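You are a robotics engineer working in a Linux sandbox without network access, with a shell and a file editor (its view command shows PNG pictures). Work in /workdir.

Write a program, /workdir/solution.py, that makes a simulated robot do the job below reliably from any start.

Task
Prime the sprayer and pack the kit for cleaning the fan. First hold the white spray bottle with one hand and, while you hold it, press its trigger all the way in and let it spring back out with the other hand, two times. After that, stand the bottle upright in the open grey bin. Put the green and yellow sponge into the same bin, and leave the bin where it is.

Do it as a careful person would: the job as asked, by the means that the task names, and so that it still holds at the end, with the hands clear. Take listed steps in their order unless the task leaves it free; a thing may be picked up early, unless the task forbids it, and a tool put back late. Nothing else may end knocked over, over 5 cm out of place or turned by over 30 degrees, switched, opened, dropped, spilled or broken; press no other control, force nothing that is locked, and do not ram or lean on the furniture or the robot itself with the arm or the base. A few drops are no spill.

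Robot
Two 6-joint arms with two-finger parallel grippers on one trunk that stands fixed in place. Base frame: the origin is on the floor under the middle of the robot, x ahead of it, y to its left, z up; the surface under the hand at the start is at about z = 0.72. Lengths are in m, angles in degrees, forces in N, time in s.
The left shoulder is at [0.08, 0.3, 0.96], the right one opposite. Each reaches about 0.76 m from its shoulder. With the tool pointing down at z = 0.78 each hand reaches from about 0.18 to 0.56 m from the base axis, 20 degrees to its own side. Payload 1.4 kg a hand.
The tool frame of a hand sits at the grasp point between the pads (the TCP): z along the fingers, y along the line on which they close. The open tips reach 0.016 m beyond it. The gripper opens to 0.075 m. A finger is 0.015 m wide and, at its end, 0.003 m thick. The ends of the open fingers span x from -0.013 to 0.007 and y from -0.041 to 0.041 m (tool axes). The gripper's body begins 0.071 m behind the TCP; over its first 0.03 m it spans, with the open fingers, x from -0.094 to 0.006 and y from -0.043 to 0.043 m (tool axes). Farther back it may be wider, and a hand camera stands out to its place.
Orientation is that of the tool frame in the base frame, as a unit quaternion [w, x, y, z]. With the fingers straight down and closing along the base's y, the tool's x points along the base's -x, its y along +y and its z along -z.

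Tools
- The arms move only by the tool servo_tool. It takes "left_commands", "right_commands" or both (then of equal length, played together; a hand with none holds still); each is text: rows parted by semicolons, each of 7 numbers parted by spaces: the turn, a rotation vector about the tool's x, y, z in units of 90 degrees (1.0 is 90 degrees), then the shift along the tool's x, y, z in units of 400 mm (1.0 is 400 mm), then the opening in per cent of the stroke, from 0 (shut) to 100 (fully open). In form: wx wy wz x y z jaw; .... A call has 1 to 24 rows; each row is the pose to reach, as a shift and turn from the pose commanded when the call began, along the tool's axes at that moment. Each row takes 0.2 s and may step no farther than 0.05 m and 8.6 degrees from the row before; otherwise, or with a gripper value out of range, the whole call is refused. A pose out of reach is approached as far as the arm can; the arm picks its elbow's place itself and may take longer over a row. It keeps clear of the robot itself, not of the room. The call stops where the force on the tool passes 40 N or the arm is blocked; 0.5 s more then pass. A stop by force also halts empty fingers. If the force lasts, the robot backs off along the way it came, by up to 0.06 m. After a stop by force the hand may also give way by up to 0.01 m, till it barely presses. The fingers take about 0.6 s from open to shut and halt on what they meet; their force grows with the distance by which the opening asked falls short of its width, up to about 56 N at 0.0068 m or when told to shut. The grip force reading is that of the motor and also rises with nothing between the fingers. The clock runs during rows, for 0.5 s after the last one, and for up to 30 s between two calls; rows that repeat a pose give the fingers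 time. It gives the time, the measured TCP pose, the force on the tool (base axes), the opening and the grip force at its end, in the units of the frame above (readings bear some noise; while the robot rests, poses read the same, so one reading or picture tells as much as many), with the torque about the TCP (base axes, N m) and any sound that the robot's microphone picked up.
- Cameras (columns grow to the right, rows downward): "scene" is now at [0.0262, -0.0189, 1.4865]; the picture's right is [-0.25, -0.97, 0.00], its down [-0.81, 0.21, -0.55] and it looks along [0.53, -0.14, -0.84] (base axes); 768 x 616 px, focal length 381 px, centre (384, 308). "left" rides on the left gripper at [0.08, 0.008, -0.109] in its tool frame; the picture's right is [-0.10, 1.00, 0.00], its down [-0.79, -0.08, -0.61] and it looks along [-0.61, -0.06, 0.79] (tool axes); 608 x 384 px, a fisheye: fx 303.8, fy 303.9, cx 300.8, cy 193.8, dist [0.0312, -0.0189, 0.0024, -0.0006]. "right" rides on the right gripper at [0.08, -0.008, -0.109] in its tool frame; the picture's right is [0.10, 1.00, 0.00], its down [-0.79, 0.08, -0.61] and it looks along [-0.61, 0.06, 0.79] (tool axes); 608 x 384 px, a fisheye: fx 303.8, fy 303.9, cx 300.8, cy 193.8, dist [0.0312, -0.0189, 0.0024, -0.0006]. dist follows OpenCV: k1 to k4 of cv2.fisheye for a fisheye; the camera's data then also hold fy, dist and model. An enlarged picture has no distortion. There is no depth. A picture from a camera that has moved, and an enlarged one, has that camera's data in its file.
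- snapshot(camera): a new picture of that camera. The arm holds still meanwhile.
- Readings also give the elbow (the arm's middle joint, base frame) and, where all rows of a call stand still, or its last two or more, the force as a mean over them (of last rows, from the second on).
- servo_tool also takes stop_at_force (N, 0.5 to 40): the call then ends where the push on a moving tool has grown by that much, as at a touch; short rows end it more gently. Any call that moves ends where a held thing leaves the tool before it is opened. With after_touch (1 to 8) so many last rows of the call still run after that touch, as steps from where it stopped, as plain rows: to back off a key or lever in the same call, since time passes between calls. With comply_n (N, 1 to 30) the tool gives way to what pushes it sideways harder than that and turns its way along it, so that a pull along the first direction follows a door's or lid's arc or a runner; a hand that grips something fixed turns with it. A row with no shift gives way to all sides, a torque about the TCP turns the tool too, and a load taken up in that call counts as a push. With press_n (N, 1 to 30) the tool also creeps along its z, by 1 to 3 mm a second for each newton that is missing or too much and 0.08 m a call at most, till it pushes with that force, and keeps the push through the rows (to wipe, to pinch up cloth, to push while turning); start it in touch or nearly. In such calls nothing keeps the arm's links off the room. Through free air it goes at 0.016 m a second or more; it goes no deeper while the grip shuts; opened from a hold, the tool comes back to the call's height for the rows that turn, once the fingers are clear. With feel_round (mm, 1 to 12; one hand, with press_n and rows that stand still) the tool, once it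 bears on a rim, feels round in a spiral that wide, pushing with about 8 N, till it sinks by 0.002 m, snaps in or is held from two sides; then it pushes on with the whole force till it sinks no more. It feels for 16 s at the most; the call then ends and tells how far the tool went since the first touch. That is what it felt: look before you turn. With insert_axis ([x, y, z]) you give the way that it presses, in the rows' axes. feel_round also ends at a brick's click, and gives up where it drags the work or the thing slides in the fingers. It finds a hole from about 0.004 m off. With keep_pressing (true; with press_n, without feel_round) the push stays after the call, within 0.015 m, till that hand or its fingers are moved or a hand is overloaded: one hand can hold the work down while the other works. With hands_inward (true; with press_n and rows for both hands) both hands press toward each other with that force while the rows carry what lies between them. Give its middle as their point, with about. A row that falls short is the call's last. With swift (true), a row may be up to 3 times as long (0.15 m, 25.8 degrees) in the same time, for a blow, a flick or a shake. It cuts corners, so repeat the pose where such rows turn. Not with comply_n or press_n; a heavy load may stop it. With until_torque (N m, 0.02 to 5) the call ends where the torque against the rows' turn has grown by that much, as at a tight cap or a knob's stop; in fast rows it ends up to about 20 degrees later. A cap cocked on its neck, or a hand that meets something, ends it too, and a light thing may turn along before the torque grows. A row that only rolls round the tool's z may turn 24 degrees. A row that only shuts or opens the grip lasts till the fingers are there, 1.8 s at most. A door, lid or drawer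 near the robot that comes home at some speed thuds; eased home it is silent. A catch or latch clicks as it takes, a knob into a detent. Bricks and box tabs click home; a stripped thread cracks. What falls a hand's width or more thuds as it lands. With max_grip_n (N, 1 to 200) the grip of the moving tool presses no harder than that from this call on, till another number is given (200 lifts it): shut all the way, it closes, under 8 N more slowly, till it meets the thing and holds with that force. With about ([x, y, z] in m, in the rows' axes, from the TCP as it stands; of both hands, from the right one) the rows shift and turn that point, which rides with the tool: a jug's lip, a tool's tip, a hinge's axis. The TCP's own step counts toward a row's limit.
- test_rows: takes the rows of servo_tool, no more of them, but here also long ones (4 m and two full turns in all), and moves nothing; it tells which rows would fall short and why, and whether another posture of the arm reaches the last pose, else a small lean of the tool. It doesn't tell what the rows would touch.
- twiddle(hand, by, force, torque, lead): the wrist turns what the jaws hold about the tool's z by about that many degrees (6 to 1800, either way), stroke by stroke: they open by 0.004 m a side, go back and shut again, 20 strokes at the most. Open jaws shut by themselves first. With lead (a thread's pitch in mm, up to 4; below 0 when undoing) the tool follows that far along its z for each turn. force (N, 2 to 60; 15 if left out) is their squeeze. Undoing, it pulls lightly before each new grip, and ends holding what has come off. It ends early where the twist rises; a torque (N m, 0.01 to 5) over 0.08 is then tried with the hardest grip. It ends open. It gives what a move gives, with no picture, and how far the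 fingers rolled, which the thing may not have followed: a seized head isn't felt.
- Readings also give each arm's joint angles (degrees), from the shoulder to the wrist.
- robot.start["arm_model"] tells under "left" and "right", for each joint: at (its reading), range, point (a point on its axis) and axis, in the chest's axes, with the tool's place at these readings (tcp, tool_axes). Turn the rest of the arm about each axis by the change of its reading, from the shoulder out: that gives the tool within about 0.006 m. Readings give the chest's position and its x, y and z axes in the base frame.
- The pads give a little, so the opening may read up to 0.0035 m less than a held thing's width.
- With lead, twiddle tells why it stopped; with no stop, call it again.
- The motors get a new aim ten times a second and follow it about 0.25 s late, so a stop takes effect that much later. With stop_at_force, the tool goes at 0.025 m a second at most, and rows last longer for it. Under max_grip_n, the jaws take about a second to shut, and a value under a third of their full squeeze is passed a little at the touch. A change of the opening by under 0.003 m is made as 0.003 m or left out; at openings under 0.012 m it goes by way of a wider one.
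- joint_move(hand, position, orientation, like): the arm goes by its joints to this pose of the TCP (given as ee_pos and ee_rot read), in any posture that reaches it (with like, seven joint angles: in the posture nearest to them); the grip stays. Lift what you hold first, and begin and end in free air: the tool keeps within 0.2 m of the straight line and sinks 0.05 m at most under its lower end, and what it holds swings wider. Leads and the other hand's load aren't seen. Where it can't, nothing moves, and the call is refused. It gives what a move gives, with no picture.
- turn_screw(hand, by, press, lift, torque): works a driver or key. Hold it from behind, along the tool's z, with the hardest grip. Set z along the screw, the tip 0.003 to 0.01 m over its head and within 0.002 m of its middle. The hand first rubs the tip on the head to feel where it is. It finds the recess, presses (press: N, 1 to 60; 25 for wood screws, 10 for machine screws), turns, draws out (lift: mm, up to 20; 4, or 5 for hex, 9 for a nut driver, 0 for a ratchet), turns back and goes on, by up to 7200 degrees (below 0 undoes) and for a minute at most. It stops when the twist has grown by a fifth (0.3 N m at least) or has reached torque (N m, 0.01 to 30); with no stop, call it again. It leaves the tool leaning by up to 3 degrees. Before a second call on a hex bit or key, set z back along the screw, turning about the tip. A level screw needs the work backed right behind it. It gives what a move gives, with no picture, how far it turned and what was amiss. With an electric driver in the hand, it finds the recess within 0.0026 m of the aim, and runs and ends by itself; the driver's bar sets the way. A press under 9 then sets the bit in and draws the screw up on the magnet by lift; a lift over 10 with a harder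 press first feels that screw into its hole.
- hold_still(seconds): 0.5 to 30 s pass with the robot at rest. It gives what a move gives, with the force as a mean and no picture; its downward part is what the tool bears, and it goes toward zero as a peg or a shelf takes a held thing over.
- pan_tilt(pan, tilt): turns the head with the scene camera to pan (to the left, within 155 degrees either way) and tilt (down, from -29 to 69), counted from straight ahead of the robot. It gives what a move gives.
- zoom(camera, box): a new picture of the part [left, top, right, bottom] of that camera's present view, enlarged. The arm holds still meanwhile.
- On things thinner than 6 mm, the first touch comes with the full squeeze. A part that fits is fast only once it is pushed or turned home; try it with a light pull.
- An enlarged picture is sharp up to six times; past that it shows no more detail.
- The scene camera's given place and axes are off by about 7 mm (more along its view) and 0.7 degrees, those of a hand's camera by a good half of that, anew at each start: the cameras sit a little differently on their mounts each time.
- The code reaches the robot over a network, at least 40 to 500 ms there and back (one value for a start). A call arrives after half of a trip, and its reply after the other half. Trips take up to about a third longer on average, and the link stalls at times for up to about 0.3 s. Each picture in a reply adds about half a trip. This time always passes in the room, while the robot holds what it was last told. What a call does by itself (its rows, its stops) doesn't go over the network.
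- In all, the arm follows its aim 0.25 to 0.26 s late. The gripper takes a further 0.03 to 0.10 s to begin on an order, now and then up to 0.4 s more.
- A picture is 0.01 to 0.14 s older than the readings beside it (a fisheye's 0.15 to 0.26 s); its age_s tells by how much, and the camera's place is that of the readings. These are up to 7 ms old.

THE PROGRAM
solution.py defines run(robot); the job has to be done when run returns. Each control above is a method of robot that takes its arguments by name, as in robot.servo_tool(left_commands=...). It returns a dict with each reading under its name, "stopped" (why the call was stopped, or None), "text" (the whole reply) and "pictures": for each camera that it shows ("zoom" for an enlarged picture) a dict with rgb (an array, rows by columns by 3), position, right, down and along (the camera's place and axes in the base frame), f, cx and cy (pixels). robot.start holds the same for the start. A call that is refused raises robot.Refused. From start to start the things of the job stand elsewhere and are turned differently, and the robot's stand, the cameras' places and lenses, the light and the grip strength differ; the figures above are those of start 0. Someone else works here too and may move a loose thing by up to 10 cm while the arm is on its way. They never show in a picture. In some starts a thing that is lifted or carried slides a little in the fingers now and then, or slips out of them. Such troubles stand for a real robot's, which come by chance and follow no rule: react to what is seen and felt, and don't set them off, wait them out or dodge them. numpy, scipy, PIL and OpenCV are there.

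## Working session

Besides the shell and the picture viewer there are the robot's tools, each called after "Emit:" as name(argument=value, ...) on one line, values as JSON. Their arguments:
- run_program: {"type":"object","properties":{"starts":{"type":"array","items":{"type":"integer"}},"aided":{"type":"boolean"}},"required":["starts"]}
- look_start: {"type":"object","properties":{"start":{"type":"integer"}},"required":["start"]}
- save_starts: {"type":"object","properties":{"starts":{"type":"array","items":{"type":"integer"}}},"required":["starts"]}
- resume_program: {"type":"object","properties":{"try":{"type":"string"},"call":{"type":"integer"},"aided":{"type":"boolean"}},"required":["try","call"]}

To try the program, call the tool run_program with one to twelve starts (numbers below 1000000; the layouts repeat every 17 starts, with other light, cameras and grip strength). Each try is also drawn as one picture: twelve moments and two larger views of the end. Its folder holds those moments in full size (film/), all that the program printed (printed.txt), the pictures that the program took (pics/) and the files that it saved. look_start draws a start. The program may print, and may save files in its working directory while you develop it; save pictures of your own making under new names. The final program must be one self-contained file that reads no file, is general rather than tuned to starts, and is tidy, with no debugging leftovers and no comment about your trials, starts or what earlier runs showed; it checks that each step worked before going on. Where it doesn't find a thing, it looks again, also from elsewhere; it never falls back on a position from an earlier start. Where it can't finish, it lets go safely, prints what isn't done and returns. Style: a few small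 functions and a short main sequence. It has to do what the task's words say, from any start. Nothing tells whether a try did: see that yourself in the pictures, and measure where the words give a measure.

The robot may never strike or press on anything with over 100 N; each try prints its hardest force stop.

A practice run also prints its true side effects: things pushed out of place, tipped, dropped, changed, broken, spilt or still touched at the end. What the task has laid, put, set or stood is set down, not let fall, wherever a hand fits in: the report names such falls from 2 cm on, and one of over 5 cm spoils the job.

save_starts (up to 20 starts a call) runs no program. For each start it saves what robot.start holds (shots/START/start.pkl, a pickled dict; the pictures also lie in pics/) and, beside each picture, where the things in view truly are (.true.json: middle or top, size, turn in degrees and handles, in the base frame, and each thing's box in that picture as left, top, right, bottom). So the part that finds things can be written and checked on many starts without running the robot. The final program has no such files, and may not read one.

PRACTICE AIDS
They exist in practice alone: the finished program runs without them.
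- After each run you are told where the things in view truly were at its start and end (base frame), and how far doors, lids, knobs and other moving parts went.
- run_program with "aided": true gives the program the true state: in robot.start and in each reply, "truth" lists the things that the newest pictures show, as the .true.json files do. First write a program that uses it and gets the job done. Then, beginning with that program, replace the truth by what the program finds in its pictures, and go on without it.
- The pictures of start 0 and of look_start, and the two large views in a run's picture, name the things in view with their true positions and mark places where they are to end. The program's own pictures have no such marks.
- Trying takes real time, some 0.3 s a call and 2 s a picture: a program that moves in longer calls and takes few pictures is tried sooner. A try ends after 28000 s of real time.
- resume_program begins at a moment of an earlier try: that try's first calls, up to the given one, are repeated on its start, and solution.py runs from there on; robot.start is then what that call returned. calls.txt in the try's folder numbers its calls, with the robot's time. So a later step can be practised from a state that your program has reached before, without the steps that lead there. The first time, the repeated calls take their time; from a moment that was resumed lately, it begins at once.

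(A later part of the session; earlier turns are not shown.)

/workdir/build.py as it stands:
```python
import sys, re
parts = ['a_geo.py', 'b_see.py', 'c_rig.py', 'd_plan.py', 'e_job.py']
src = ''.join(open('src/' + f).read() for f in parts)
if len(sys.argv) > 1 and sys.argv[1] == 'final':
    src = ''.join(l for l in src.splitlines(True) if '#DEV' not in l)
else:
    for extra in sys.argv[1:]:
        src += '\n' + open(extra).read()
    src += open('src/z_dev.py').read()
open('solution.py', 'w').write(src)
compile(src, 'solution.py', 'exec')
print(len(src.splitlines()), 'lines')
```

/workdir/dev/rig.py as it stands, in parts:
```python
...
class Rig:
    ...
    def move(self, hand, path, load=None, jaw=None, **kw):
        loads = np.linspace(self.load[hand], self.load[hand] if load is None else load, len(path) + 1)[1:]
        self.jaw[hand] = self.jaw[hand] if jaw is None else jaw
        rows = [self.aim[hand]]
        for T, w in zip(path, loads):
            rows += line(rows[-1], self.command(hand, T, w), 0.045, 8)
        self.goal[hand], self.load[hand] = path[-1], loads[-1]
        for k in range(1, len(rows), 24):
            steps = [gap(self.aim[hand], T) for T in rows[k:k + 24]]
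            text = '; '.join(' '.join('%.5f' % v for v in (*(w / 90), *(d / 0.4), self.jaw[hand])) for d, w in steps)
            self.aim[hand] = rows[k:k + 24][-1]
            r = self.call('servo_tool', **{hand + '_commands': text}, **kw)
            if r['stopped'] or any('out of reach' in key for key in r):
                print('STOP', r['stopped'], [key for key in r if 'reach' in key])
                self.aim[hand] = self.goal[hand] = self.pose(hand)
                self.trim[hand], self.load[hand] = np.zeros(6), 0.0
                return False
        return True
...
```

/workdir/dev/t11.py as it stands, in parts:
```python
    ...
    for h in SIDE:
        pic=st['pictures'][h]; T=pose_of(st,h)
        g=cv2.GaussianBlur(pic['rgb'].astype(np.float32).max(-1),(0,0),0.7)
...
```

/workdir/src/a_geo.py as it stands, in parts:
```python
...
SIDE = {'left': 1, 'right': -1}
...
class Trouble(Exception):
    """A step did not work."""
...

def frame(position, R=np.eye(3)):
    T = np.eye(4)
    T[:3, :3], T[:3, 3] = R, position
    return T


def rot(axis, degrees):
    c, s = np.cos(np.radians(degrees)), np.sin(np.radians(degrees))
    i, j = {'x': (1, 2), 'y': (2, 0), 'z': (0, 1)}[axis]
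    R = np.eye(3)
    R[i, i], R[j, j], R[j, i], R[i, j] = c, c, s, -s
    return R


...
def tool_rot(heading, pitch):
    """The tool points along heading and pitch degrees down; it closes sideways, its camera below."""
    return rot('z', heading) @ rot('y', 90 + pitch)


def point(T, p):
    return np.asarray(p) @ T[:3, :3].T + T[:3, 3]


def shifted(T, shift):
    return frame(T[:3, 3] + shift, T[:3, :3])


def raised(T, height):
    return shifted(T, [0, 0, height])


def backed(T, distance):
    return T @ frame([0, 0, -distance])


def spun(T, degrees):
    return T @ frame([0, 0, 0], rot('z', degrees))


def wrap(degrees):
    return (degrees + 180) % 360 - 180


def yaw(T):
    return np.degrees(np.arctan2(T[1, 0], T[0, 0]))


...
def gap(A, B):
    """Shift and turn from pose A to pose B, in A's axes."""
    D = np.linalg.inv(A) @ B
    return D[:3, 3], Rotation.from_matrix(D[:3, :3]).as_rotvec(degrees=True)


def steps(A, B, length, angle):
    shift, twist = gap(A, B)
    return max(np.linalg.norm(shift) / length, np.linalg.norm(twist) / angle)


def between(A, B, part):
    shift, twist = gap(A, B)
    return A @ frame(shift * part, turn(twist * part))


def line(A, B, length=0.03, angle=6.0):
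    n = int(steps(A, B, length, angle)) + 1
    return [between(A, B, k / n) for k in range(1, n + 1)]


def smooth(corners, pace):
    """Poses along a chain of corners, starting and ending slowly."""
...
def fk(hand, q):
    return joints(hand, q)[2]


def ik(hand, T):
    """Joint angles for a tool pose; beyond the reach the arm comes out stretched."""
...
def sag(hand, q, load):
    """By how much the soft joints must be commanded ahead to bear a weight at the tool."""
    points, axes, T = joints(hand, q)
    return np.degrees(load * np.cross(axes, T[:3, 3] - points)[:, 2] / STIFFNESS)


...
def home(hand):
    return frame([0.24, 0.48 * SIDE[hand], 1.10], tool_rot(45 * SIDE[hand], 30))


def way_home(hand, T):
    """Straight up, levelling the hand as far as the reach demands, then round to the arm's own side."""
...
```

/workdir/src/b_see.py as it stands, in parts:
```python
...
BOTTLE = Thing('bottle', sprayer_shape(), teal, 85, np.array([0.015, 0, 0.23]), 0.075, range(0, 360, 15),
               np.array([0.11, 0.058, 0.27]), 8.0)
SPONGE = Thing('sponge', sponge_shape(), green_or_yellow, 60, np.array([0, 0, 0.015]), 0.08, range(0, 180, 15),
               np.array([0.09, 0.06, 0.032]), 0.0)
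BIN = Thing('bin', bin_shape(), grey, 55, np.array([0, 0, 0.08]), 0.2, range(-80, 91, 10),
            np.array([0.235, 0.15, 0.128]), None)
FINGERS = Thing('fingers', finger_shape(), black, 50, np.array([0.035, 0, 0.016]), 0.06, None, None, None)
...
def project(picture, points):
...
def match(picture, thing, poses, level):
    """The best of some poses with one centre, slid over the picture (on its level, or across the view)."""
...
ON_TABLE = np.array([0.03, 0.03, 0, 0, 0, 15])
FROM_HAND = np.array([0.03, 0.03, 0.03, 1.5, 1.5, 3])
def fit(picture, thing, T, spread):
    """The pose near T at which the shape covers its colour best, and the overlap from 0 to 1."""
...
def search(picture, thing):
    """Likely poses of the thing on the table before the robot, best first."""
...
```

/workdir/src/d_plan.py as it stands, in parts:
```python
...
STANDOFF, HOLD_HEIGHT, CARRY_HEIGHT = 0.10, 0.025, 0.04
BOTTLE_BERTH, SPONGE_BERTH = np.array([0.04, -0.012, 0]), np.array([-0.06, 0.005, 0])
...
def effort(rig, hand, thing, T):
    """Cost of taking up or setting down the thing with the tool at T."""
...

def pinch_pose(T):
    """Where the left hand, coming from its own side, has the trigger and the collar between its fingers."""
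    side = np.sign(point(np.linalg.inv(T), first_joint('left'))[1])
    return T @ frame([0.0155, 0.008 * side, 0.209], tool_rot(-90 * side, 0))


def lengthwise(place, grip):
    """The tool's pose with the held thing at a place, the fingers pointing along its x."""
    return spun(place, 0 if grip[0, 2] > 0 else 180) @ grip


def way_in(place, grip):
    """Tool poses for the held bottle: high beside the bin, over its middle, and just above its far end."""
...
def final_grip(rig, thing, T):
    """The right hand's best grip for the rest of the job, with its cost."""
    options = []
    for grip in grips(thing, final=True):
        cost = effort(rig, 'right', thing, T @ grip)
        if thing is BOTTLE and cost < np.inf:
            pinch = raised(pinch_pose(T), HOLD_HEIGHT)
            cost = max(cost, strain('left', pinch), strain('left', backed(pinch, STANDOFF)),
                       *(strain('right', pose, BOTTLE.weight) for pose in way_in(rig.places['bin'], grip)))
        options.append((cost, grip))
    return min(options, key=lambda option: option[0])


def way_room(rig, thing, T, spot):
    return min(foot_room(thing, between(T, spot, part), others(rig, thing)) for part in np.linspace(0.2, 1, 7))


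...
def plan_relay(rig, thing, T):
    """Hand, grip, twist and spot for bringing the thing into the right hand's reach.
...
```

```bash
cd /workdir && cat > src/c_rig.py <<'E'


# ------------------------------------------------------------------ moving and looking

class Rig:
    """The robot, with what each hand is asked for (goal) and what its motors are told (aim)."""

    def __init__(self, robot):
        self.robot, self.state = robot, robot.start
        self.goal = {hand: self.pose(hand) for hand in SIDE}
        self.aim = dict(self.goal)
        self.trim = {hand: np.zeros(6) for hand in SIDE}
        self.load = {hand: 0.0 for hand in SIDE}
        self.jaw = {hand: 100 for hand in SIDE}
        self.mount = {hand: np.zeros(3) for hand in SIDE}
        self.places, self.bench, self.presses = {}, None, 0

    def pose(self, hand):
        w, x, y, z = self.state[hand + '_ee_rot']
        return frame(self.state[hand + '_ee_pos'], Rotation.from_quat([x, y, z, w]).as_matrix())

    def width(self, hand):
        return self.state[hand + '_width']

    def command(self, hand, T, load):
        q = ik(hand, T)
        return fk(hand, q + sag(hand, q, load) + self.trim[hand])

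    def start_afresh(self, hand):
        self.goal[hand] = self.aim[hand] = self.pose(hand)
        self.trim[hand], self.load[hand] = np.zeros(6), 0.0

    def move(self, hand, path, loads=None, **options):
        """Follow a path of poses while bearing the loads."""
        loads = [self.load[hand]] * len(path) if loads is None else loads
        rows = [self.aim[hand]]
        for T, load in zip(path, loads):
            rows += line(rows[-1], self.command(hand, T, load), 0.046, 8)
        self.goal[hand], self.load[hand] = path[-1], loads[-1]
        for k in range(1, len(rows), 24):
            gaps = [gap(self.aim[hand], T) for T in rows[k:k + 24]]
            text = '; '.join(' '.join(f'{v:.5f}' for v in (*(w / 90), *(d / 0.4), self.jaw[hand])) for d, w in gaps)
            self.state = self.robot.servo_tool(**{hand + '_commands': text}, **options)
            self.aim[hand] = rows[k:k + 24][-1]
            record(self, hand)  #DEV
            why = self.state['stopped'] or next((key for key in self.state if 'out of reach' in key), None)
            if why:
                note('STOP', hand, why)  #DEV
                self.start_afresh(hand)
                raise Trouble(why)

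    def glide(self, hand, *corners, pace=0.018):
        self.move(hand, smooth([self.goal[hand], *corners], pace))

    def settle(self, hand, within=0.003):
        """Work off what friction and sag have left between the goal and the reading."""
        for _ in range(3):
            if steps(self.goal[hand], self.pose(hand), within, 2) < 1:
                break
            self.trim[hand] = self.trim[hand] + 0.9 * (ik(hand, self.goal[hand]) - ik(hand, self.pose(hand)))
            self.move(hand, [self.goal[hand]] * 2)

    def grip(self, hand, jaw, force=200):
        self.jaw[hand] = jaw
        self.move(hand, [self.goal[hand]] * (4 if force == 200 else 7), max_grip_n=force)

    def come(self, hand, T):
        """From home to a pose, arriving from above."""
        self.move(hand, way_home(hand, T)[::-1])

    def leave(self, hand, back=0.0):
        """Draw back along the fingers and go home."""
        for _ in range(3):
            start = backed(self.goal[hand], back)
            self.trim[hand] = np.zeros(6)
            try:
                return self.move(hand, line(self.goal[hand], start, 0.018) + way_home(hand, start)[1:])
            except Trouble:
                back = 0.02
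        raise Trouble(f'the {hand} hand is caught')

    def look_ahead(self, pan, tilt):
        if np.abs(np.subtract(self.state['head pan, tilt'], (pan, tilt))).max() > 2:
            self.state = self.robot.pan_tilt(pan=pan, tilt=tilt)

    def picture(self, camera):
        reply = self.robot.snapshot(camera=camera)
        truth(self, reply)  #DEV
        picture = dict(reply['pictures'][camera])
        if camera in SIDE:
            picture['position'] = picture['position'] + self.pose(camera)[:3, :3] @ self.mount[camera]
        return picture

    def close_up(self, picture, thing, T):
        centre = point(T, thing.centre)
        u, v = project(picture, centre)
        half = max(52, 1.3 * thing.radius * picture['f'] / np.dot(centre - picture['position'], picture['along']))
        rows, columns = picture['rgb'].shape[:2]
        u, v = np.clip(u, half, columns - half), np.clip(v, half, rows - half)
        cut = np.clip([u - half, v - half, u + half, v + half], 0, [columns, rows, columns, rows])
        return self.robot.zoom(camera='scene', box=[int(edge) for edge in cut])['pictures']['zoom']


HEAD_VIEWS = [(5, 56), (-22, 52), (30, 52), (5, 42)]


def survey(rig, *needed):
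    """Find the things with the head's camera, turning the head till the needed ones have shown."""
    rig.places = {}
    for view in HEAD_VIEWS:
        rig.look_ahead(*view)
        picture = rig.picture('scene')
        for thing in (BIN, BOTTLE, SPONGE):
            for guess in [] if thing.name in rig.places else search(picture, thing):
                T, overlap = fit(rig.close_up(picture, thing, guess), thing, guess, ON_TABLE)
                note('locate', thing.name, T[:2, 3], '%.0f' % yaw(T), '%.2f' % overlap, versus(thing, T))  #DEV
                if overlap > (0.5 if thing is BOTTLE else 0.65):
                    rig.places[thing.name] = T
                    break
        missing = [thing.name for thing in (BIN, *needed) if thing.name not in rig.places]
        if not missing:
            rig.bench = rig.places['bin'] if rig.bench is None else rig.bench
            return
    raise Trouble(f'the {missing[0]} is not to be seen standing on the table')


def sight(rig, hand, thing, T):
    """The pose near T of the upright thing, as the hand's camera sees it."""
    picture = rig.picture(hand)
    seen, overlap = fit(picture, thing, match(picture, thing, [T], level=False)[1], FROM_HAND)
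    centre = point(seen, thing.centre)
    note('sight', hand, thing.name, ((centre - point(T, thing.centre)) * 1000).round(), gap(T, seen)[1].round(1), '%.2f' % overlap, versus(thing, seen))  #DEV
    LOOKS.append((hand, thing.name, picture, T, seen, dict(TRUTH), rig.pose(hand), rig.mount[hand]))  #DEV
    if overlap < 0.5 or np.linalg.norm(centre - point(T, thing.centre)) > 0.045:
        raise Trouble(f'the {thing.name} is not where it was')
    return frame(centre, rot('z', yaw(seen))) @ frame(-thing.centre)


def align_camera(rig, hand):
    """Learn from the open fingertips how far the hand's camera sits off its given place."""
    T, picture = rig.pose(hand), rig.picture(hand)
    seen, overlap = fit(picture, FINGERS, T, np.array([0.004, 0.004, 0.004, 0, 0, 0]))
    note('mount', hand, (gap(T, seen)[0] * 1000).round(1), '%.2f' % overlap)  #DEV
    LOOKS.append((hand, 'fingers', picture, T, seen, {}, T, rig.mount[hand]))  #DEV
    if overlap > 0.8:
        rig.mount[hand] = rig.mount[hand] - gap(T, seen)[0]
E
cat > src/e_job.py <<'E'


# ------------------------------------------------------------------ handling

def close_in(rig, hand, thing, T, target):
    """Bring the open hand to target(T), looking twice on the way; gives the thing's pose as the hand saw it."""
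    rig.come(hand, backed(target(T), STANDOFF))
    for back in (0.045, 0):
        T = sight(rig, hand, thing, T)
        rig.glide(hand, backed(target(T), back))
        rig.settle(hand)
        show(rig, hand, 'close')  #DEV
    return T


def check_hold(rig, hand, thing):
    low, high = (0.018, 0.030) if thing is BOTTLE else (0.025, 0.066)
    if not low < rig.width(hand) < high:
        raise Trouble(f'the {hand} hand has no good hold of the {thing.name}')


def take(rig, hand, thing, grip, twist=0):
    """Grip the thing; gives the shift from where the head's camera saw it to where the hand found it."""
    T = rig.places[thing.name]
    seen = close_in(rig, hand, thing, T, lambda pose: spun(pose, twist) @ grip)
    rig.grip(hand, 0, 200 if thing is BOTTLE else 12)
    show(rig, hand, 'shut'); tell(rig, hand, thing)  #DEV
    check_hold(rig, hand, thing)
    return (seen - T)[:3, 3]


def carry(rig, hand, thing, *corners):
    """Take up the thing's weight, if the hand does not bear it yet, and carry it through the corners."""
    loads = list(np.arange(rig.load[hand] + 1.5, thing.weight, 1.5))
    path = [raised(rig.goal[hand], load / 1000) for load in loads]
    path += smooth([path[-1] if path else rig.goal[hand], *corners], 0.018)
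    rig.move(hand, path, loads + [thing.weight] * (len(path) - len(loads)))
    show(rig, hand, 'carried'); tell(rig, hand, thing)  #DEV
    check_hold(rig, hand, thing)


def set_down(rig, hand, thing, T, jaw=100):
    """Lower the thing till the tool is at T, let the ground take its weight, and open."""
    path = smooth([rig.goal[hand], T], 0.008)
    loads = [thing.weight] * len(path) + list(np.linspace(thing.weight, 0, 7))
    rig.move(hand, path + [raised(T, -0.004)] * 7, loads)
    show(rig, hand, 'down'); tell(rig, hand, thing)  #DEV
    rig.goal[hand] = raised(T, (rig.pose(hand) - T)[2, 3])
    rig.grip(hand, jaw)
    show(rig, hand, 'open'); tell(rig, hand, thing)  #DEV


def relay(rig, thing):
    """Move the thing to where the right hand can take it."""
    T = rig.places[thing.name]
    hand, grip, twist, spot = plan_relay(rig, thing, T)
    note('relay', thing.name, hand, 'pitch %.0f' % np.degrees(np.arcsin(-grip[2, 2])), 'twist', twist, spot[:2, 3], '%.0f' % yaw(spot))  #DEV
    end = shifted(spot, take(rig, hand, thing, grip, twist)) @ grip
    height = CARRY_HEIGHT + 0.03 * (way_room(rig, thing, T, spot) < 0.015)
    carry(rig, hand, thing, raised(rig.goal[hand], height), raised(end, height), raised(end, 0.025))
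    set_down(rig, hand, thing, end)
    rig.leave(hand, STANDOFF)


def press_trigger(rig):
    """Pinch the trigger against the collar till it stops, then let it out."""
    width = 1
    for _ in range(4):
        try:
            rig.grip('left', 0, 28)
        except Trouble:
            continue
        finally:  #DEV
            show(rig, 'left', 'pinch'); show(rig, 'right', 'holder'); tell(rig, 'left', BOTTLE)  #DEV
        if abs(rig.width('left') - width) < 0.001:
            break
        width = rig.width('left')
    rig.grip('left', 100)
    show(rig, 'left', 'unpinch'); tell(rig, 'left', BOTTLE)  #DEV
    check_hold(rig, 'right', BOTTLE)
    if not 0.040 < width < 0.055:
        raise Trouble('the trigger did not go all the way in')
    rig.presses += 1


def prime(rig, grip):
    carry(rig, 'right', BOTTLE, raised(rig.goal['right'], HOLD_HEIGHT))
    close_in(rig, 'left', BOTTLE, rig.pose('right') @ np.linalg.inv(grip), pinch_pose)
    while rig.presses < 2:
        press_trigger(rig)
    rig.leave('left', STANDOFF)


def stow_bottle(rig, grip, shift):
    beside, over, above = way_in(shifted(rig.places['bin'], shift), grip)
    here = rig.goal['right']
    near = between(here, beside, 0.7)
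    carry(rig, 'right', BOTTLE, raised(near, (here - near)[2, 3] + 0.045), beside, over, above)
    set_down(rig, 'right', BOTTLE, raised(above, -0.025))
    rig.leave('right', STANDOFF)


def stow_sponge(rig, grip, shift):
    end = lengthwise(shifted(rig.places['bin'], shift) @ frame(SPONGE_BERTH), grip)
    over = backed(raised(end, 0.08), 0.09)
    here = rig.goal['right']
    carry(rig, 'right', SPONGE, raised(here, (over - here)[2, 3]), over, raised(end, 0.08))
    rig.settle('right')
    set_down(rig, 'right', SPONGE, raised(end, 0.008), 92)
    rig.glide('right', raised(rig.goal['right'], 0.05))
    rig.leave('right', STANDOFF)


def take_for_good(rig, thing):
    """Take the thing with the right hand, after bringing it into that hand's reach if need be."""
    for _ in range(4):
        survey(rig, thing)
        cost, grip = final_grip(rig, thing, rig.places[thing.name])
        note('final grip', thing.name, '%.3f' % cost, 'pitch %.0f' % np.degrees(np.arcsin(-grip[2, 2])))  #DEV
        if cost < 0.1:
            return grip, take(rig, 'right', thing, grip)
        relay(rig, thing)
    raise Trouble(f'the {thing.name} stays out of reach')


def run(robot):
    rig = Rig(robot)
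    try:
        for hand in SIDE:
            rig.leave(hand)
            align_camera(rig, hand)
        grip, shift = take_for_good(rig, BOTTLE)
        prime(rig, grip)
        stow_bottle(rig, grip, shift)
        grip, shift = take_for_good(rig, SPONGE)
        stow_sponge(rig, grip, shift)
        rig.picture('scene')
    except Trouble as why:
        print('Not done:', why)
E
cat > src/z_dev.py <<'E'

import pickle, time
np.set_printoptions(precision=3, suppress=True, linewidth=170)
SHOWN, LOG, TRUTH, NOTES, LOOKS = [], [], {}, [], []
NAMES = {'bottle': 'spray bottle', 'bin': 'parts bin', 'sponge': 'sponge'}
def note(*a):
    NOTES.append(' '.join(str(x) for x in ('%5.1f' % (LOG[-1]['time_s'] if LOG else 0),) + a))
def record(rig, hand):
    LOG.append(dict({k: v for k, v in rig.state.items() if k not in ('pictures',)}, hand=hand, aim=rig.aim[hand], goal=rig.goal[hand], load=rig.load[hand], trim=rig.trim[hand]))
def truth(rig, reply):
    TRUTH.clear(); TRUTH.update({t['name']: t for t in reply.get('truth', [])})
def true_pose(thing, truth=TRUTH):
    t = truth.get(NAMES.get(thing.name))
    if not t: return None
    if thing is BOTTLE:
        R = rot('z', t['yaw'] + 180)
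        return frame(np.array(t['centre']) - R @ [0.0055, 0, 0.135], R)
    if thing is BIN: return frame(np.r_[t['centre'][:2], .72], rot('z', t['yaw'] + 90))
    c = np.array(t['corners'])[:, :2]
    e = max([c[1] - c[0], c[2] - c[1]], key=np.linalg.norm)
    return frame(np.array(t['centre']) - [0, 0, 0.016], rot('z', np.degrees(np.arctan2(e[1], e[0]))))
def versus(thing, T):
    t = true_pose(thing)
    if t is None: return ''
    e = wrap(yaw(T) - yaw(t))
    if thing is SPONGE: e = (e + 90) % 180 - 90
    return 'vs truth %s %.0f' % (((point(T, thing.centre) - point(t, thing.centre)) * 1000).round(), e)
def show(rig, hand, tag):
    g, p = rig.goal[hand], rig.pose(hand)
    note(tag, hand, p[:3, 3], 'err', ((p - g)[:3, 3] * 1000).round(0), 'lead %.0f' % (1000 * np.linalg.norm((rig.aim[hand] - p)[:3, 3])), 'w', rig.state[hand + '_width'], rig.state[hand + '_grasp_force'])
def tell(rig, hand, thing):
    if 'truth' not in rig.robot.start: return
    rig.picture(hand)
    if NAMES[thing.name] not in TRUTH: rig.picture('scene')
    t = TRUTH.get(NAMES[thing.name])
    if t: note('      truth', thing.name, t['centre'], t.get('foot_top_z', t.get('top_z')), 'tilt', t.get('tilt'), 'yaw %.0f' % yaw(true_pose(thing)), 'trig', TRUTH.get('spray bottle trigger', {}).get('now'))
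def overlay(view, drawn, seen, score):
    im = cv2.resize(np.clip(255 * (view.rgb / 255) ** 0.7, 0, 255).astype(np.uint8), (240, 240), interpolation=cv2.INTER_CUBIC)
    for m, c in ((seen, (255, 255, 0)), (drawn, (255, 0, 0))):
        m = (cv2.resize(m, (240, 240)) > 0.55).astype(np.uint8)
        im[(m - cv2.erode(m, np.ones((3, 3)))) > 0] = c
    cv2.putText(im, '%.2f' % score, (2, 14), 0, 0.5, (255, 255, 255), 1)
    return im
def sheet(items, name, cols=6):
    ims = [overlay(*s) for s in items]
    ims += [ims[0] * 0] * (-len(ims) % cols)
    cv2.imwrite(name, np.vstack([np.hstack(ims[k:k + cols]) for k in range(0, len(ims), cols)])[..., ::-1])
_run = run
def run(robot):
    try:
        _run(robot)
    finally:
        open('notes.txt', 'w').write('\n'.join(NOTES) + '\n')
        pickle.dump(LOG, open('log.pkl', 'wb'))
        pickle.dump(LOOKS, open('looks.pkl', 'wb'))
        if SHOWN: sheet(SHOWN, 'fits.png')
E
python build.py
```

```text
874 lines
```

Emit:
run_program(starts=[15], aided=true)

```text
start 15: the program ran to its end; ended at 33 s after 17 calls; force stops 0; side effects: none; picture: runs/015_start15/film.png
truly, at the start (base frame, m): spray bottle middle [0.47, 0.154, 0.855], turned 8.0 degrees; spray bottle trigger middle [0.433, 0.148, 0.945], turned to -0.0 degrees (shut 0.0, open 20.0); parts bin middle [0.449, -0.24, 0.784], turned -90.0 degrees; sponge middle [0.469, -0.042, 0.736]; pivot nut middle [0.65, 0.121, 0.723], turned -70.0 degrees; pivot bolt middle [0.633, 0.089, 0.725], turned -93.0 degrees; swing cord toggle middle [0.711, -0.2, 0.725], turned -98.0 degrees; speed knob middle [0.626, 0.05, 0.737], turned -50.0 degrees; cross-head screwdriver middle [0.775, -0.144, 0.733], turned 93.0 degrees; mains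 cord middle [0.75, -0.179, 0.732]
truly, at the end (base frame, m): spray bottle middle [0.455, 0.143, 0.859], turned 4.0 degrees; spray bottle trigger middle [0.407, 0.137, 0.943], turned to -0.0 degrees (shut 0.0, open 20.0); parts bin middle [0.449, -0.24, 0.784], turned -90.0 degrees; sponge middle [0.469, -0.042, 0.736]; front guard middle [0.843, 0.129, 0.93], turned 18.0 degrees; plate screw middle [0.624, 0.14, 0.722], turned 133.0 degrees; pivot bolt middle [0.633, 0.089, 0.725], turned -93.0 degrees; speed knob middle [0.626, 0.05, 0.737], turned -50.0 degrees; pivot nut middle [0.65, 0.121, 0.723], turned -70.0 degrees; fan rotor middle [0.865, 0.128, 0.899], turned to 0.0 degrees (shut 0.0, open 360.0)
truly, parts that move: spray bottle trigger turns from 0 (shut) to 20 (open) degrees: -0 at the start, -0 to -0 on the way, -0 at the end; fan rotor turns from 0 (shut) to 360 (open) degrees: 0 at the start, 0 to 0 on the way, 0 at the end
Not done: stopped in row 14 (left hand): the held thing left the tool; the commanded pose is now the measured one
```

```bash
cd /workdir && cat runs/015_start15/notes.txt; cat runs/015_start15/calls.txt | cut -c1-120
```

```text
  4.8 mount left [-3.1  4.2  1.1] 0.91
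  9.9 mount right [ 4.3  2.2 -3.8] 0.95
  9.9 locate bin [ 0.439 -0.252] 1 0.83 vs truth [-10. -12.  -0.] 1
  9.9 locate bottle [0.463 0.151] -171 0.85 vs truth [-12.  -4.   0.] 1
  9.9 locate sponge [ 0.454 -0.051] 167 0.96 vs truth [-15.  -9.   0.] -0
  9.9 final grip bottle inf pitch 30
  9.9 relay bottle left pitch 45 twist 0 [0.405 0.098] 90
 22.4 sight left bottle [19.  1. -2.] [1.5 0.1 0. ] 0.94 vs truth [ 7. -3. -2.] 1
 25.5 close left [0.449 0.147 1.003] err [-2.  0. -0.] lead 4 w 0.0749 0.1
 25.5 sight left bottle [-0.  2. -0.] [1.2 0.8 0.2] 0.94 vs truth [ 7. -1. -2.] 1
 27.3 close left [0.482 0.154 0.973] err [ 0. -0.  2.] lead 3 w 0.0749 0.0
 29.2 shut left [0.483 0.152 0.973] err [ 1. -2.  2.] lead 3 w 0.0239 58.1
 29.2       truth bottle [0.47, 0.152, 0.855] [0.72, 0.99] tilt 1 yaw -171 trig -0.0
 33.0 STOP left stopped in row 14 (left hand): the held thing left the tool; the commanded pose is now the measured one
1 4.8 s servo_tool
2 5.0 s snapshot
3 9.9 s servo_tool
4 10.0 s snapshot
5 10.2 s snapshot
6 10.7 s zoom
7 11.0 s zoom
8 11.3 s zoom
9 22.4 s servo_tool
10 22.5 s snapshot
11 24.4 s servo_tool
12 25.5 s servo_tool
13 25.6 s snapshot
14 27.3 s servo_tool
15 29.2 s servo_tool
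16 29.3 s snapshot
17 33.0 s servo_tool
```

View /workdir/runs/015_start15/film.png

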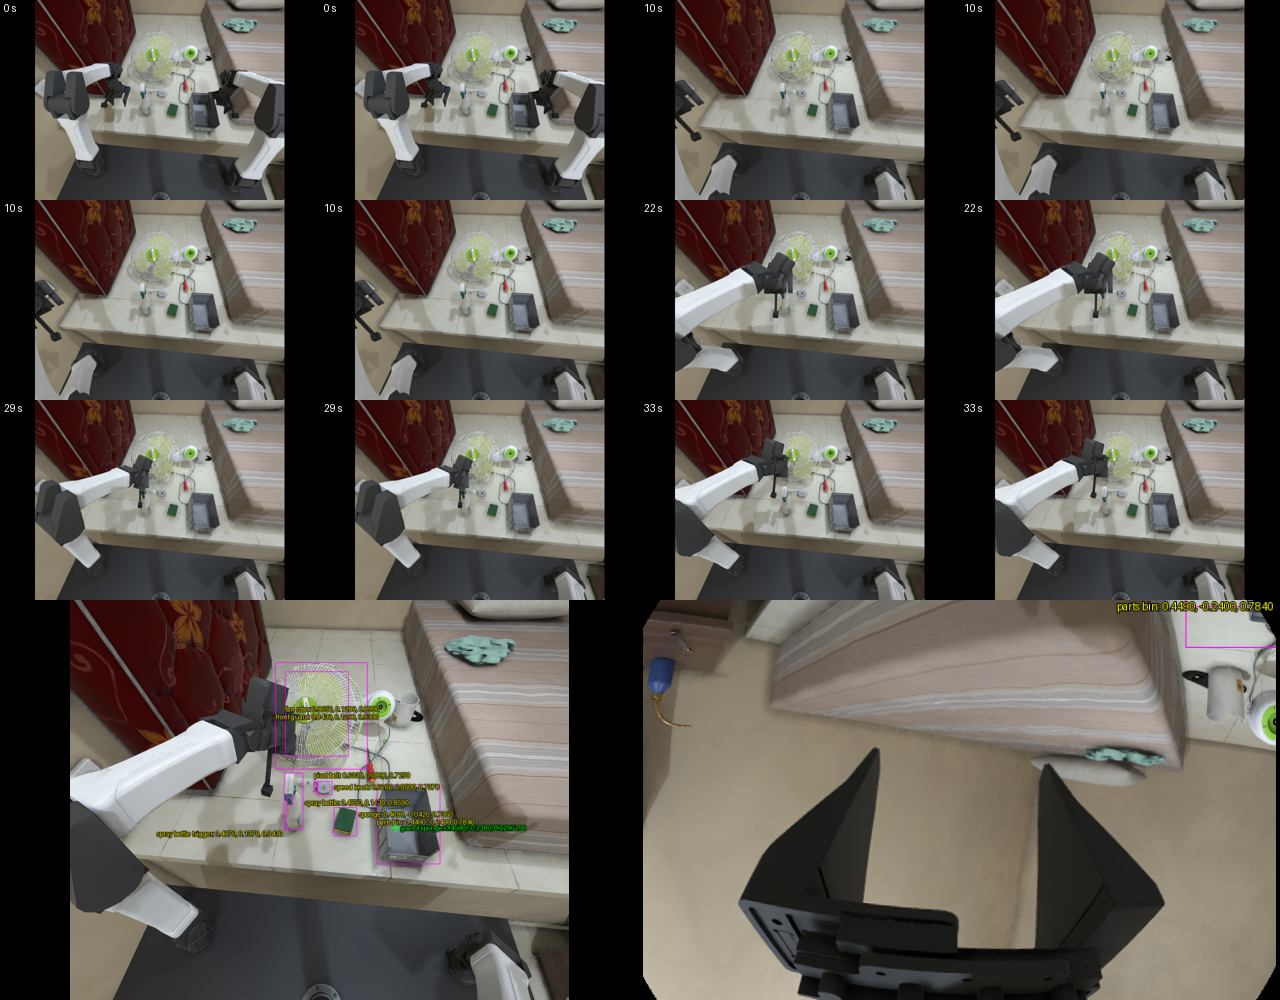

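View /workdir/runs/015_start15/fits.png

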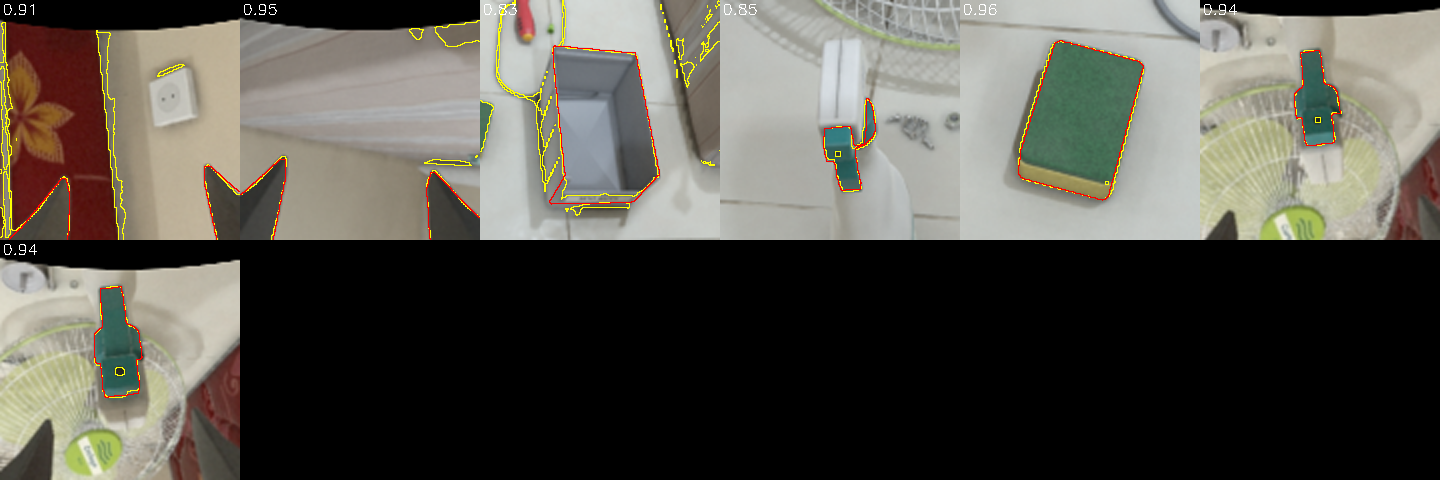

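```bash
cd /workdir && cat > dev/r1.py <<'E'
def run(robot):
    rig = Rig(robot); h = 'left'; rig.jaw[h] = 0
    G = rig.goal[h]
    rig.move(h, [raised(G, 0.002 * k) for k in range(1, 6)], list(np.linspace(1.5, 8, 5)))
    show(rig, h, 'ramp'); tell(rig, h, BOTTLE)
    try:
        for k in range(1, 6):
            rig.move(h, [raised(G, 0.01 + 0.008 * k)] * 2)
            show(rig, h, 'up'); tell(rig, h, BOTTLE)
        for k in range(4):
            rig.state = robot.hold_still(seconds=3)
            show(rig, h, 'wait'); tell(rig, h, BOTTLE)
    except Trouble as e:
        tell(rig, h, BOTTLE)
    print('\n'.join(NOTES))
E
python build.py dev/r1.py
```

```text
890 lines
```

Emit:
resume_program(try="015_start15", call=15, aided=true)

```text
start 15: the program ran to its end; ended at 36 s after 10 calls; force stops 0; side effects: spray bottle was let fall 3 cm into its place; picture: runs/016_start15/film.png
truly, at the start (base frame, m): spray bottle middle [0.47, 0.154, 0.855], turned 8.0 degrees; spray bottle trigger middle [0.433, 0.148, 0.945], turned to -0.0 degrees (shut 0.0, open 20.0); parts bin middle [0.449, -0.24, 0.784], turned -90.0 degrees; sponge middle [0.469, -0.042, 0.736]; pivot nut middle [0.65, 0.121, 0.723], turned -70.0 degrees; pivot bolt middle [0.633, 0.089, 0.725], turned -93.0 degrees; swing cord toggle middle [0.711, -0.2, 0.725], turned -98.0 degrees; speed knob middle [0.626, 0.05, 0.737], turned -50.0 degrees; cross-head screwdriver middle [0.775, -0.144, 0.733], turned 93.0 degrees; mains cord middle [0.75, -0.179, 0.732]
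truly, at the end (base frame, m): spray bottle middle [0.474, 0.147, 0.856], turned 10.0 degrees; spray bottle trigger middle [0.438, 0.137, 0.946], turned to -0.0 degrees (shut 0.0, open 20.0); parts bin middle [0.449, -0.24, 0.784], turned -90.0 degrees; sponge middle [0.469, -0.042, 0.736]; plate screw middle [0.624, 0.14, 0.722], turned 133.0 degrees; plate screw middle [0.64, 0.147, 0.722], turned 88.0 degrees; pivot bolt middle [0.633, 0.089, 0.725], turned -93.0 degrees; plate screw middle [0.645, 0.155, 0.722], turned 75.0 degrees; front guard middle [0.843, 0.129, 0.93], turned 18.0 degrees; pivot nut middle [0.65, 0.121, 0.723], turned -70.0 degrees; speed knob middle [0.626, 0.05, 0.737], turned -50.0 degrees; fan rotor middle [0.865, 0.128, 0.899], turned to 0.0 degrees (shut 0.0, open 360.0)
truly, parts that move: spray bottle trigger turns from 0 (shut) to 20 (open) degrees: -0 at the start, -0 to -0 on the way, -0 at the end; fan rotor turns from 0 (shut) to 360 (open) degrees: 0 at the start, 0 to 0 on the way, 0 at the end
 30.8 ramp left [0.486 0.151 0.982] err [ 3. -1. -1.] lead 53 w 0.0239 58.4
 30.8       truth bottle [0.474, 0.151, 0.862] [0.727, 0.998] tilt 1 yaw -172 trig -0.0
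 32.0 up left [0.485 0.151 0.989] err [ 2. -2. -2.] lead 54 w 0.0239 58.2
 32.0       truth bottle [0.472, 0.152, 0.869] [0.734, 1.005] tilt 1 yaw -172 trig -0.0
 33.2 up left [0.485 0.15  0.996] err [ 2. -2. -3.] lead 55 w 0.0239 57.9
 33.2       truth bottle [0.472, 0.152, 0.876] [0.74, 1.011] tilt 1 yaw -172 trig -0.0
 34.5 up left [0.486 0.15  1.004] err [ 3. -2. -3.] lead 55 w 0.0239 57.9
 34.5       truth bottle [0.473, 0.152, 0.884] [0.748, 1.019] tilt 1 yaw -172 trig -0.0
 36.0 STOP left stopped in row 2 (left hand): the held thing left the tool; the commanded pose is now the measured one
 36.0       truth bottle [0.49, 0.152, 0.859] [0.718, 1.0] tilt 7 yaw -170 trig -0.0
```

```bash
cd /workdir && python - <<'E'
p='/workdir/src/e_job.py'
s=open(p).read()
s=s[:s.index('def run(robot):')]+'''def let_go(rig):
    for hand in SIDE:
        if steps(rig.goal[hand], home(hand), 0.01, 3) > 1 or rig.jaw[hand] < 100:
            rig.grip(hand, 100)
            rig.leave(hand, 0.03)


def persist(rig, step):
    for attempt in range(5):
        try:
            return step(rig)
        except Trouble as why:
            note('TROUBLE', why)  #DEV
            let_go(rig)
            if attempt == 4:
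                raise


def pack_bottle(rig):
    grip, shift = take_for_good(rig, BOTTLE)
    if rig.presses < 2:
        prime(rig, grip)
    stow_bottle(rig, grip, shift)


def pack_sponge(rig):
    grip, shift = take_for_good(rig, SPONGE)
    stow_sponge(rig, grip, shift)


def run(robot):
    rig = Rig(robot)
    try:
        for hand in SIDE:
            rig.leave(hand)
            align_camera(rig, hand)
        persist(rig, pack_bottle)
        persist(rig, pack_sponge)
        rig.picture('scene')
    except Trouble as why:
        print('Not done:', why)
'''
open(p,'w').write(s)
E
python build.py
```

```text
901 lines
```

Emit:
run_program(starts=[15], aided=true)

```text
start 15: the program ran to its end; ended at 129 s after 75 calls; force stops 0; side effects: none; picture: runs/017_start15/film.png
truly, at the start (base frame, m): spray bottle middle [0.47, 0.154, 0.855], turned 8.0 degrees; spray bottle trigger middle [0.433, 0.148, 0.945], turned to -0.0 degrees (shut 0.0, open 20.0); parts bin middle [0.449, -0.24, 0.784], turned -90.0 degrees; sponge middle [0.469, -0.042, 0.736]; pivot nut middle [0.65, 0.121, 0.723], turned -70.0 degrees; pivot bolt middle [0.633, 0.089, 0.725], turned -93.0 degrees; swing cord toggle middle [0.711, -0.2, 0.725], turned -98.0 degrees; speed knob middle [0.626, 0.05, 0.737], turned -50.0 degrees; cross-head screwdriver middle [0.775, -0.144, 0.733], turned 93.0 degrees; mains cord middle [0.75, -0.179, 0.732]
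truly, at the end (base frame, m): spray bottle middle [0.43, 0.116, 0.855], turned -91.0 degrees; spray bottle trigger middle [0.43, 0.153, 0.945], turned to -0.0 degrees (shut 0.0, open 20.0); parts bin middle [0.449, -0.24, 0.784], turned -90.0 degrees; sponge middle [0.469, -0.042, 0.736]
truly, parts that move: spray bottle trigger turns from 0 (shut) to 20 (open) degrees: -0 at the start, -0 to -0 on the way, -0 at the end; fan rotor turns from 0 (shut) to 360 (open) degrees: 0 at the start, 0 to 0 on the way, 0 at the end
Not done: the bottle is not where it was
```

```bash
cd /workdir && cat runs/017_start15/notes.txt | head -50
```

```text
  4.9 mount left [-3.4  4.6  1.2] 0.91
 10.0 mount right [ 4.   2.3 -3.7] 0.95
 10.0 locate bin [ 0.44  -0.251] 1 0.83 vs truth [ -9. -11.   0.] 1
 10.0 locate bottle [0.463 0.151] -171 0.84 vs truth [-12.  -4.   0.] 1
 10.0 locate sponge [ 0.454 -0.051] 167 0.96 vs truth [-15.  -9.   0.] -0
 10.0 final grip bottle inf pitch 30
 10.0 relay bottle left pitch 45 twist 0 [0.407 0.099] 90
 22.7 sight left bottle [20.  1. -2.] [1.6 0.1 0.4] 0.94 vs truth [ 7. -3. -2.] 1
 24.8 close left [0.449 0.147 1.004] err [-2. -1.  1.] lead 3 w 0.0749 0.0
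 24.8 sight left bottle [-1.  1. -0.] [1.3 0.6 0.1] 0.94 vs truth [ 6. -2. -2.] 1
 27.6 close left [0.482 0.152 0.971] err [ 1. -1. -0.] lead 4 w 0.0749 0.1
 29.5 shut left [0.482 0.151 0.971] err [ 1. -2. -1.] lead 5 w 0.0239 58.4
 29.5       truth bottle [0.47, 0.152, 0.855] [0.72, 0.99] tilt 1 yaw -172 trig -0.0
 37.4 carried left [0.426 0.099 1.001] err [ 0. -1.  4.] lead 28 w 0.0239 58.1
 37.4       truth bottle [0.428, 0.114, 0.883] [0.747, 1.019] tilt 1 yaw 89 trig -0.0
 40.9 down left [0.426 0.102 0.971] err [1. 1. 4.] lead 8 w 0.0239 58.2
 40.9       truth bottle [0.428, 0.115, 0.855] [0.72, 0.991] tilt 1 yaw 89 trig -0.0
 42.5 open left [0.426 0.101 0.969] err [ 1.  0. -2.] lead 2 w 0.0749 0.2
 42.5       truth bottle [0.43, 0.116, 0.855] [0.72, 0.99] tilt 0 yaw 89 trig -0.0
 49.8 locate bin [ 0.44  -0.251] 1 0.83 vs truth [ -9. -11.   0.] 1
 49.8 locate bottle [0.42  0.109] 91 0.78 vs truth [-10.  -1.   0.] 2
 49.8 locate sponge [ 0.454 -0.051] 167 0.96 vs truth [-15.  -9.   0.] -1
 49.8 final grip bottle 0.057 pitch 45
 57.7 sight right bottle [  7.  51. -20.] [ 1.1 -5.7 -0.2] 0.45 vs truth [ -4.  49. -20.] 1
 57.7 TROUBLE the bottle is not where it was
 65.6 locate bin [ 0.441 -0.25 ] 0 0.83 vs truth [ -8. -10.   0.] 0
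 65.6 locate bottle [0.42  0.109] 90 0.78 vs truth [-10.  -1.   0.] 1
 65.6 locate sponge [ 0.454 -0.051] 167 0.96 vs truth [-15.  -9.   0.] -0
 65.6 final grip bottle 0.057 pitch 45
 73.5 sight right bottle [  4.  66. -29.] [ 0.7 -5.3  0.5] 0.38 vs truth [ -6.  64. -29.] 2
 73.5 TROUBLE the bottle is not where it was
 81.5 locate bin [ 0.439 -0.25 ] 0 0.84 vs truth [-10. -10.   0.] 0
 81.5 locate bottle [0.42  0.109] 91 0.78 vs truth [-10.  -1.   0.] 2
 81.5 locate sponge [ 0.454 -0.051] 167 0.96 vs truth [-15.  -9.   0.] -0
 81.5 final grip bottle 0.057 pitch 45
 89.2 sight right bottle [  6.  45. -15.] [ 1.1 -6.2 -0.2] 0.51 vs truth [ -4.  43. -15.] 1
 89.2 TROUBLE the bottle is not where it was
 97.2 locate bin [ 0.44  -0.251] 1 0.83 vs truth [ -9. -11.   0.] 1
 97.2 locate bottle [0.42  0.109] 90 0.78 vs truth [-10.  -1.   0.] 1
 97.2 locate sponge [ 0.454 -0.051] 167 0.96 vs truth [-15.  -9.   0.] -1
 97.2 final grip bottle 0.057 pitch 45
104.9 sight right bottle [  5.  38. -12.] [ 0.8 -6.2  0.6] 0.44 vs truth [ -5.  37. -12.] 2
104.9 TROUBLE the bottle is not where it was
113.0 locate bin [ 0.44  -0.251] 1 0.83 vs truth [ -9. -11.   0.] 1
113.0 locate bottle [0.42  0.109] 91 0.78 vs truth [-10.  -1.   0.] 2
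113.0 locate sponge [ 0.454 -0.051] 167 0.96 vs truth [-15.  -9.   0.] -0
113.0 final grip bottle 0.057 pitch 45
121.0 sight right bottle [  5.  42. -13.] [ 0.8 -6.1 -0.1] 0.47 vs truth [ -5.  40. -13.] 2
121.0 TROUBLE the bottle is not where it was
```

View /workdir/runs/017_start15/fits.png

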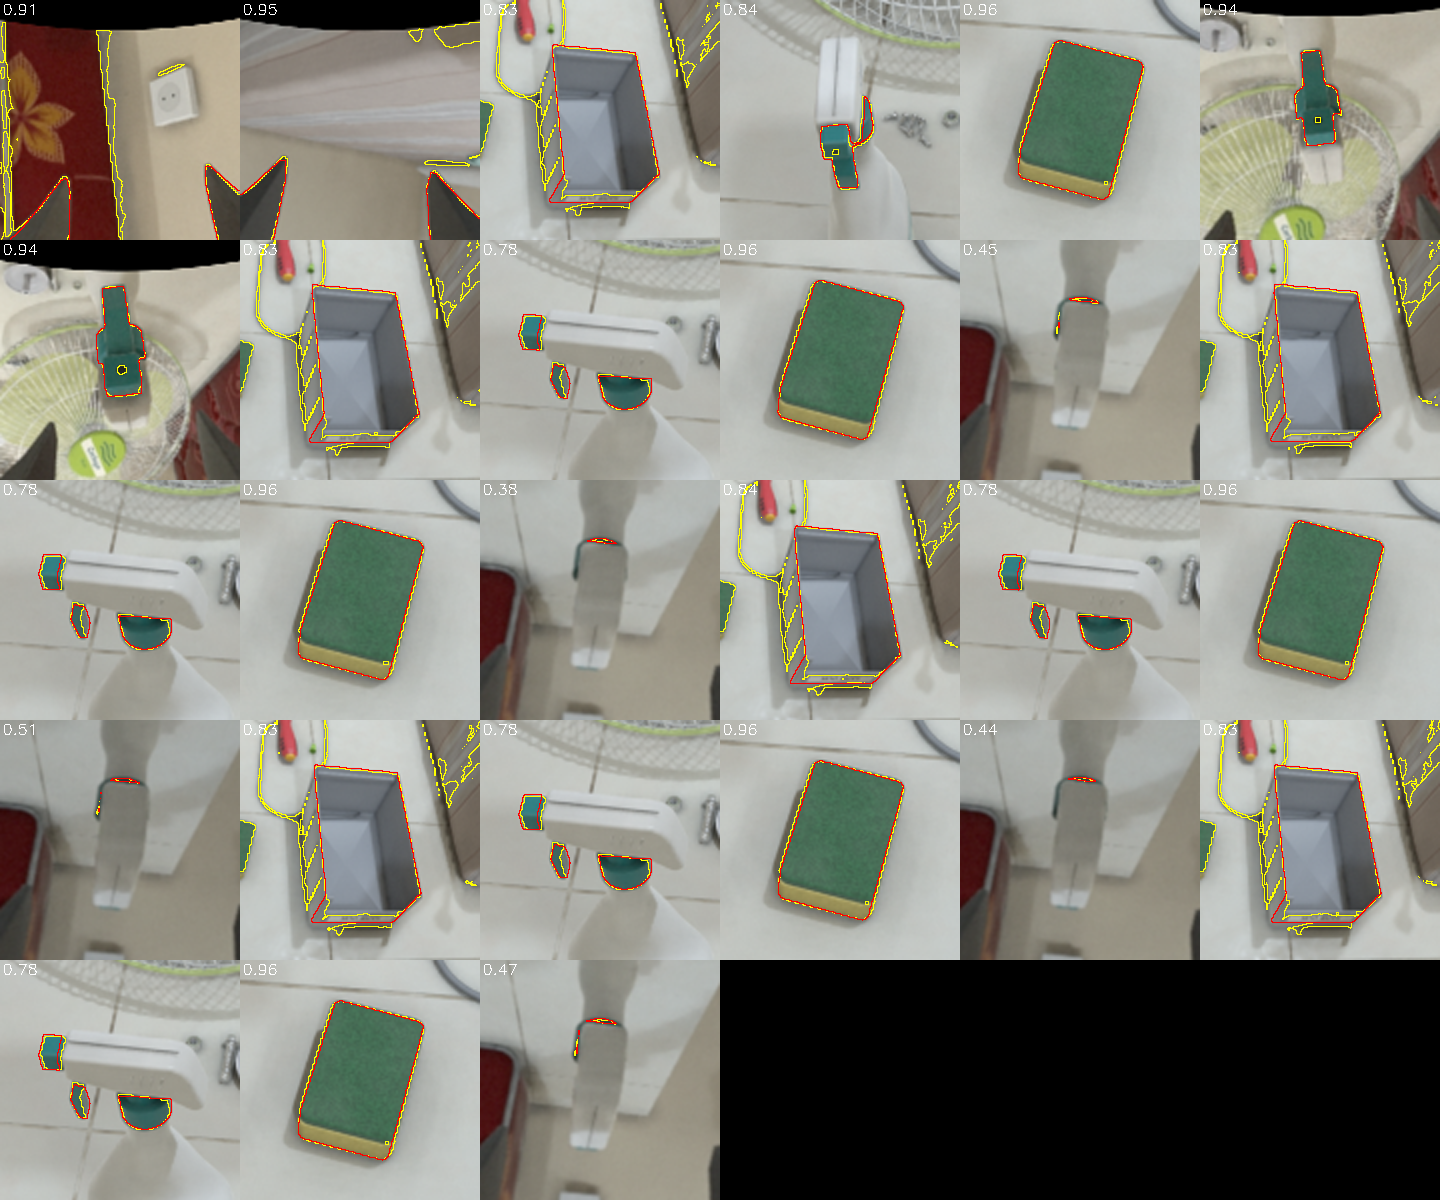

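```bash
cd /workdir && python - <<'E'
p='/workdir/src/e_job.py'
s=open(p).read()
a=s.index('def close_in'); b=s.index('def check_hold')
s=s[:a]+'''def close_in(rig, hand, thing, T, grip):
    """Bring the open hand to a grip on the thing, looking twice on the way; gives the thing's pose as last seen."""
    view = viewpoint(rig, hand, thing, T, grip)
    rig.come(hand, backed(T @ view, STANDOFF))
    T = sight(rig, hand, thing, T)
    rig.glide(hand, backed(T @ view, 0.055))
    T = sight(rig, hand, thing, T)
    for back in (0.04, 0):
        rig.glide(hand, backed(T @ grip, back))
        rig.settle(hand)
        show(rig, hand, 'close')  #DEV
    return T


'''+s[b:]
s=s.replace("close_in(rig, hand, thing, T, lambda pose: spun(pose, twist) @ grip)","close_in(rig, hand, thing, T, spun(np.eye(4), twist) @ grip)")
s=s.replace("""    close_in(rig, 'left', BOTTLE, rig.pose('right') @ np.linalg.inv(grip), pinch_pose)
""","""    T = rig.pose('right') @ np.linalg.inv(grip)
    close_in(rig, 'left', BOTTLE, T, pinch_grip(T))
""")
open(p,'w').write(s)
p='/workdir/src/d_plan.py'
s=open(p).read()
s=s.replace("def pinch_pose(T):","""def viewpoint(rig, hand, thing, T, grip):
    \"\"\"The grip itself, or one swung aside where the bottle's white tail would hide its collar from the camera.\"\"\"
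    swing = np.degrees(np.arctan2(grip[1, 2], grip[0, 2]))
    if thing is not BOTTLE or abs(swing) > 20:
        return grip
    views = [spun(np.eye(4), aside - swing) @ grip for aside in (28, -28)]
    return min(views, key=lambda view: effort(rig, hand, thing, T @ view) + np.abs(ik(hand, T @ view)[4]) / 3000)


def pinch_grip(T):""")
s=s.replace("return T @ frame([0.0155, 0.008 * side, 0.209], tool_rot(-90 * side, 0))","return frame([0.0155, 0.008 * side, 0.209], tool_rot(-90 * side, 0))")
s=s.replace("raised(pinch_pose(T), HOLD_HEIGHT)","raised(T @ pinch_grip(T), HOLD_HEIGHT)")
open(p,'w').write(s)
E
python build.py
```

```text
914 lines
```

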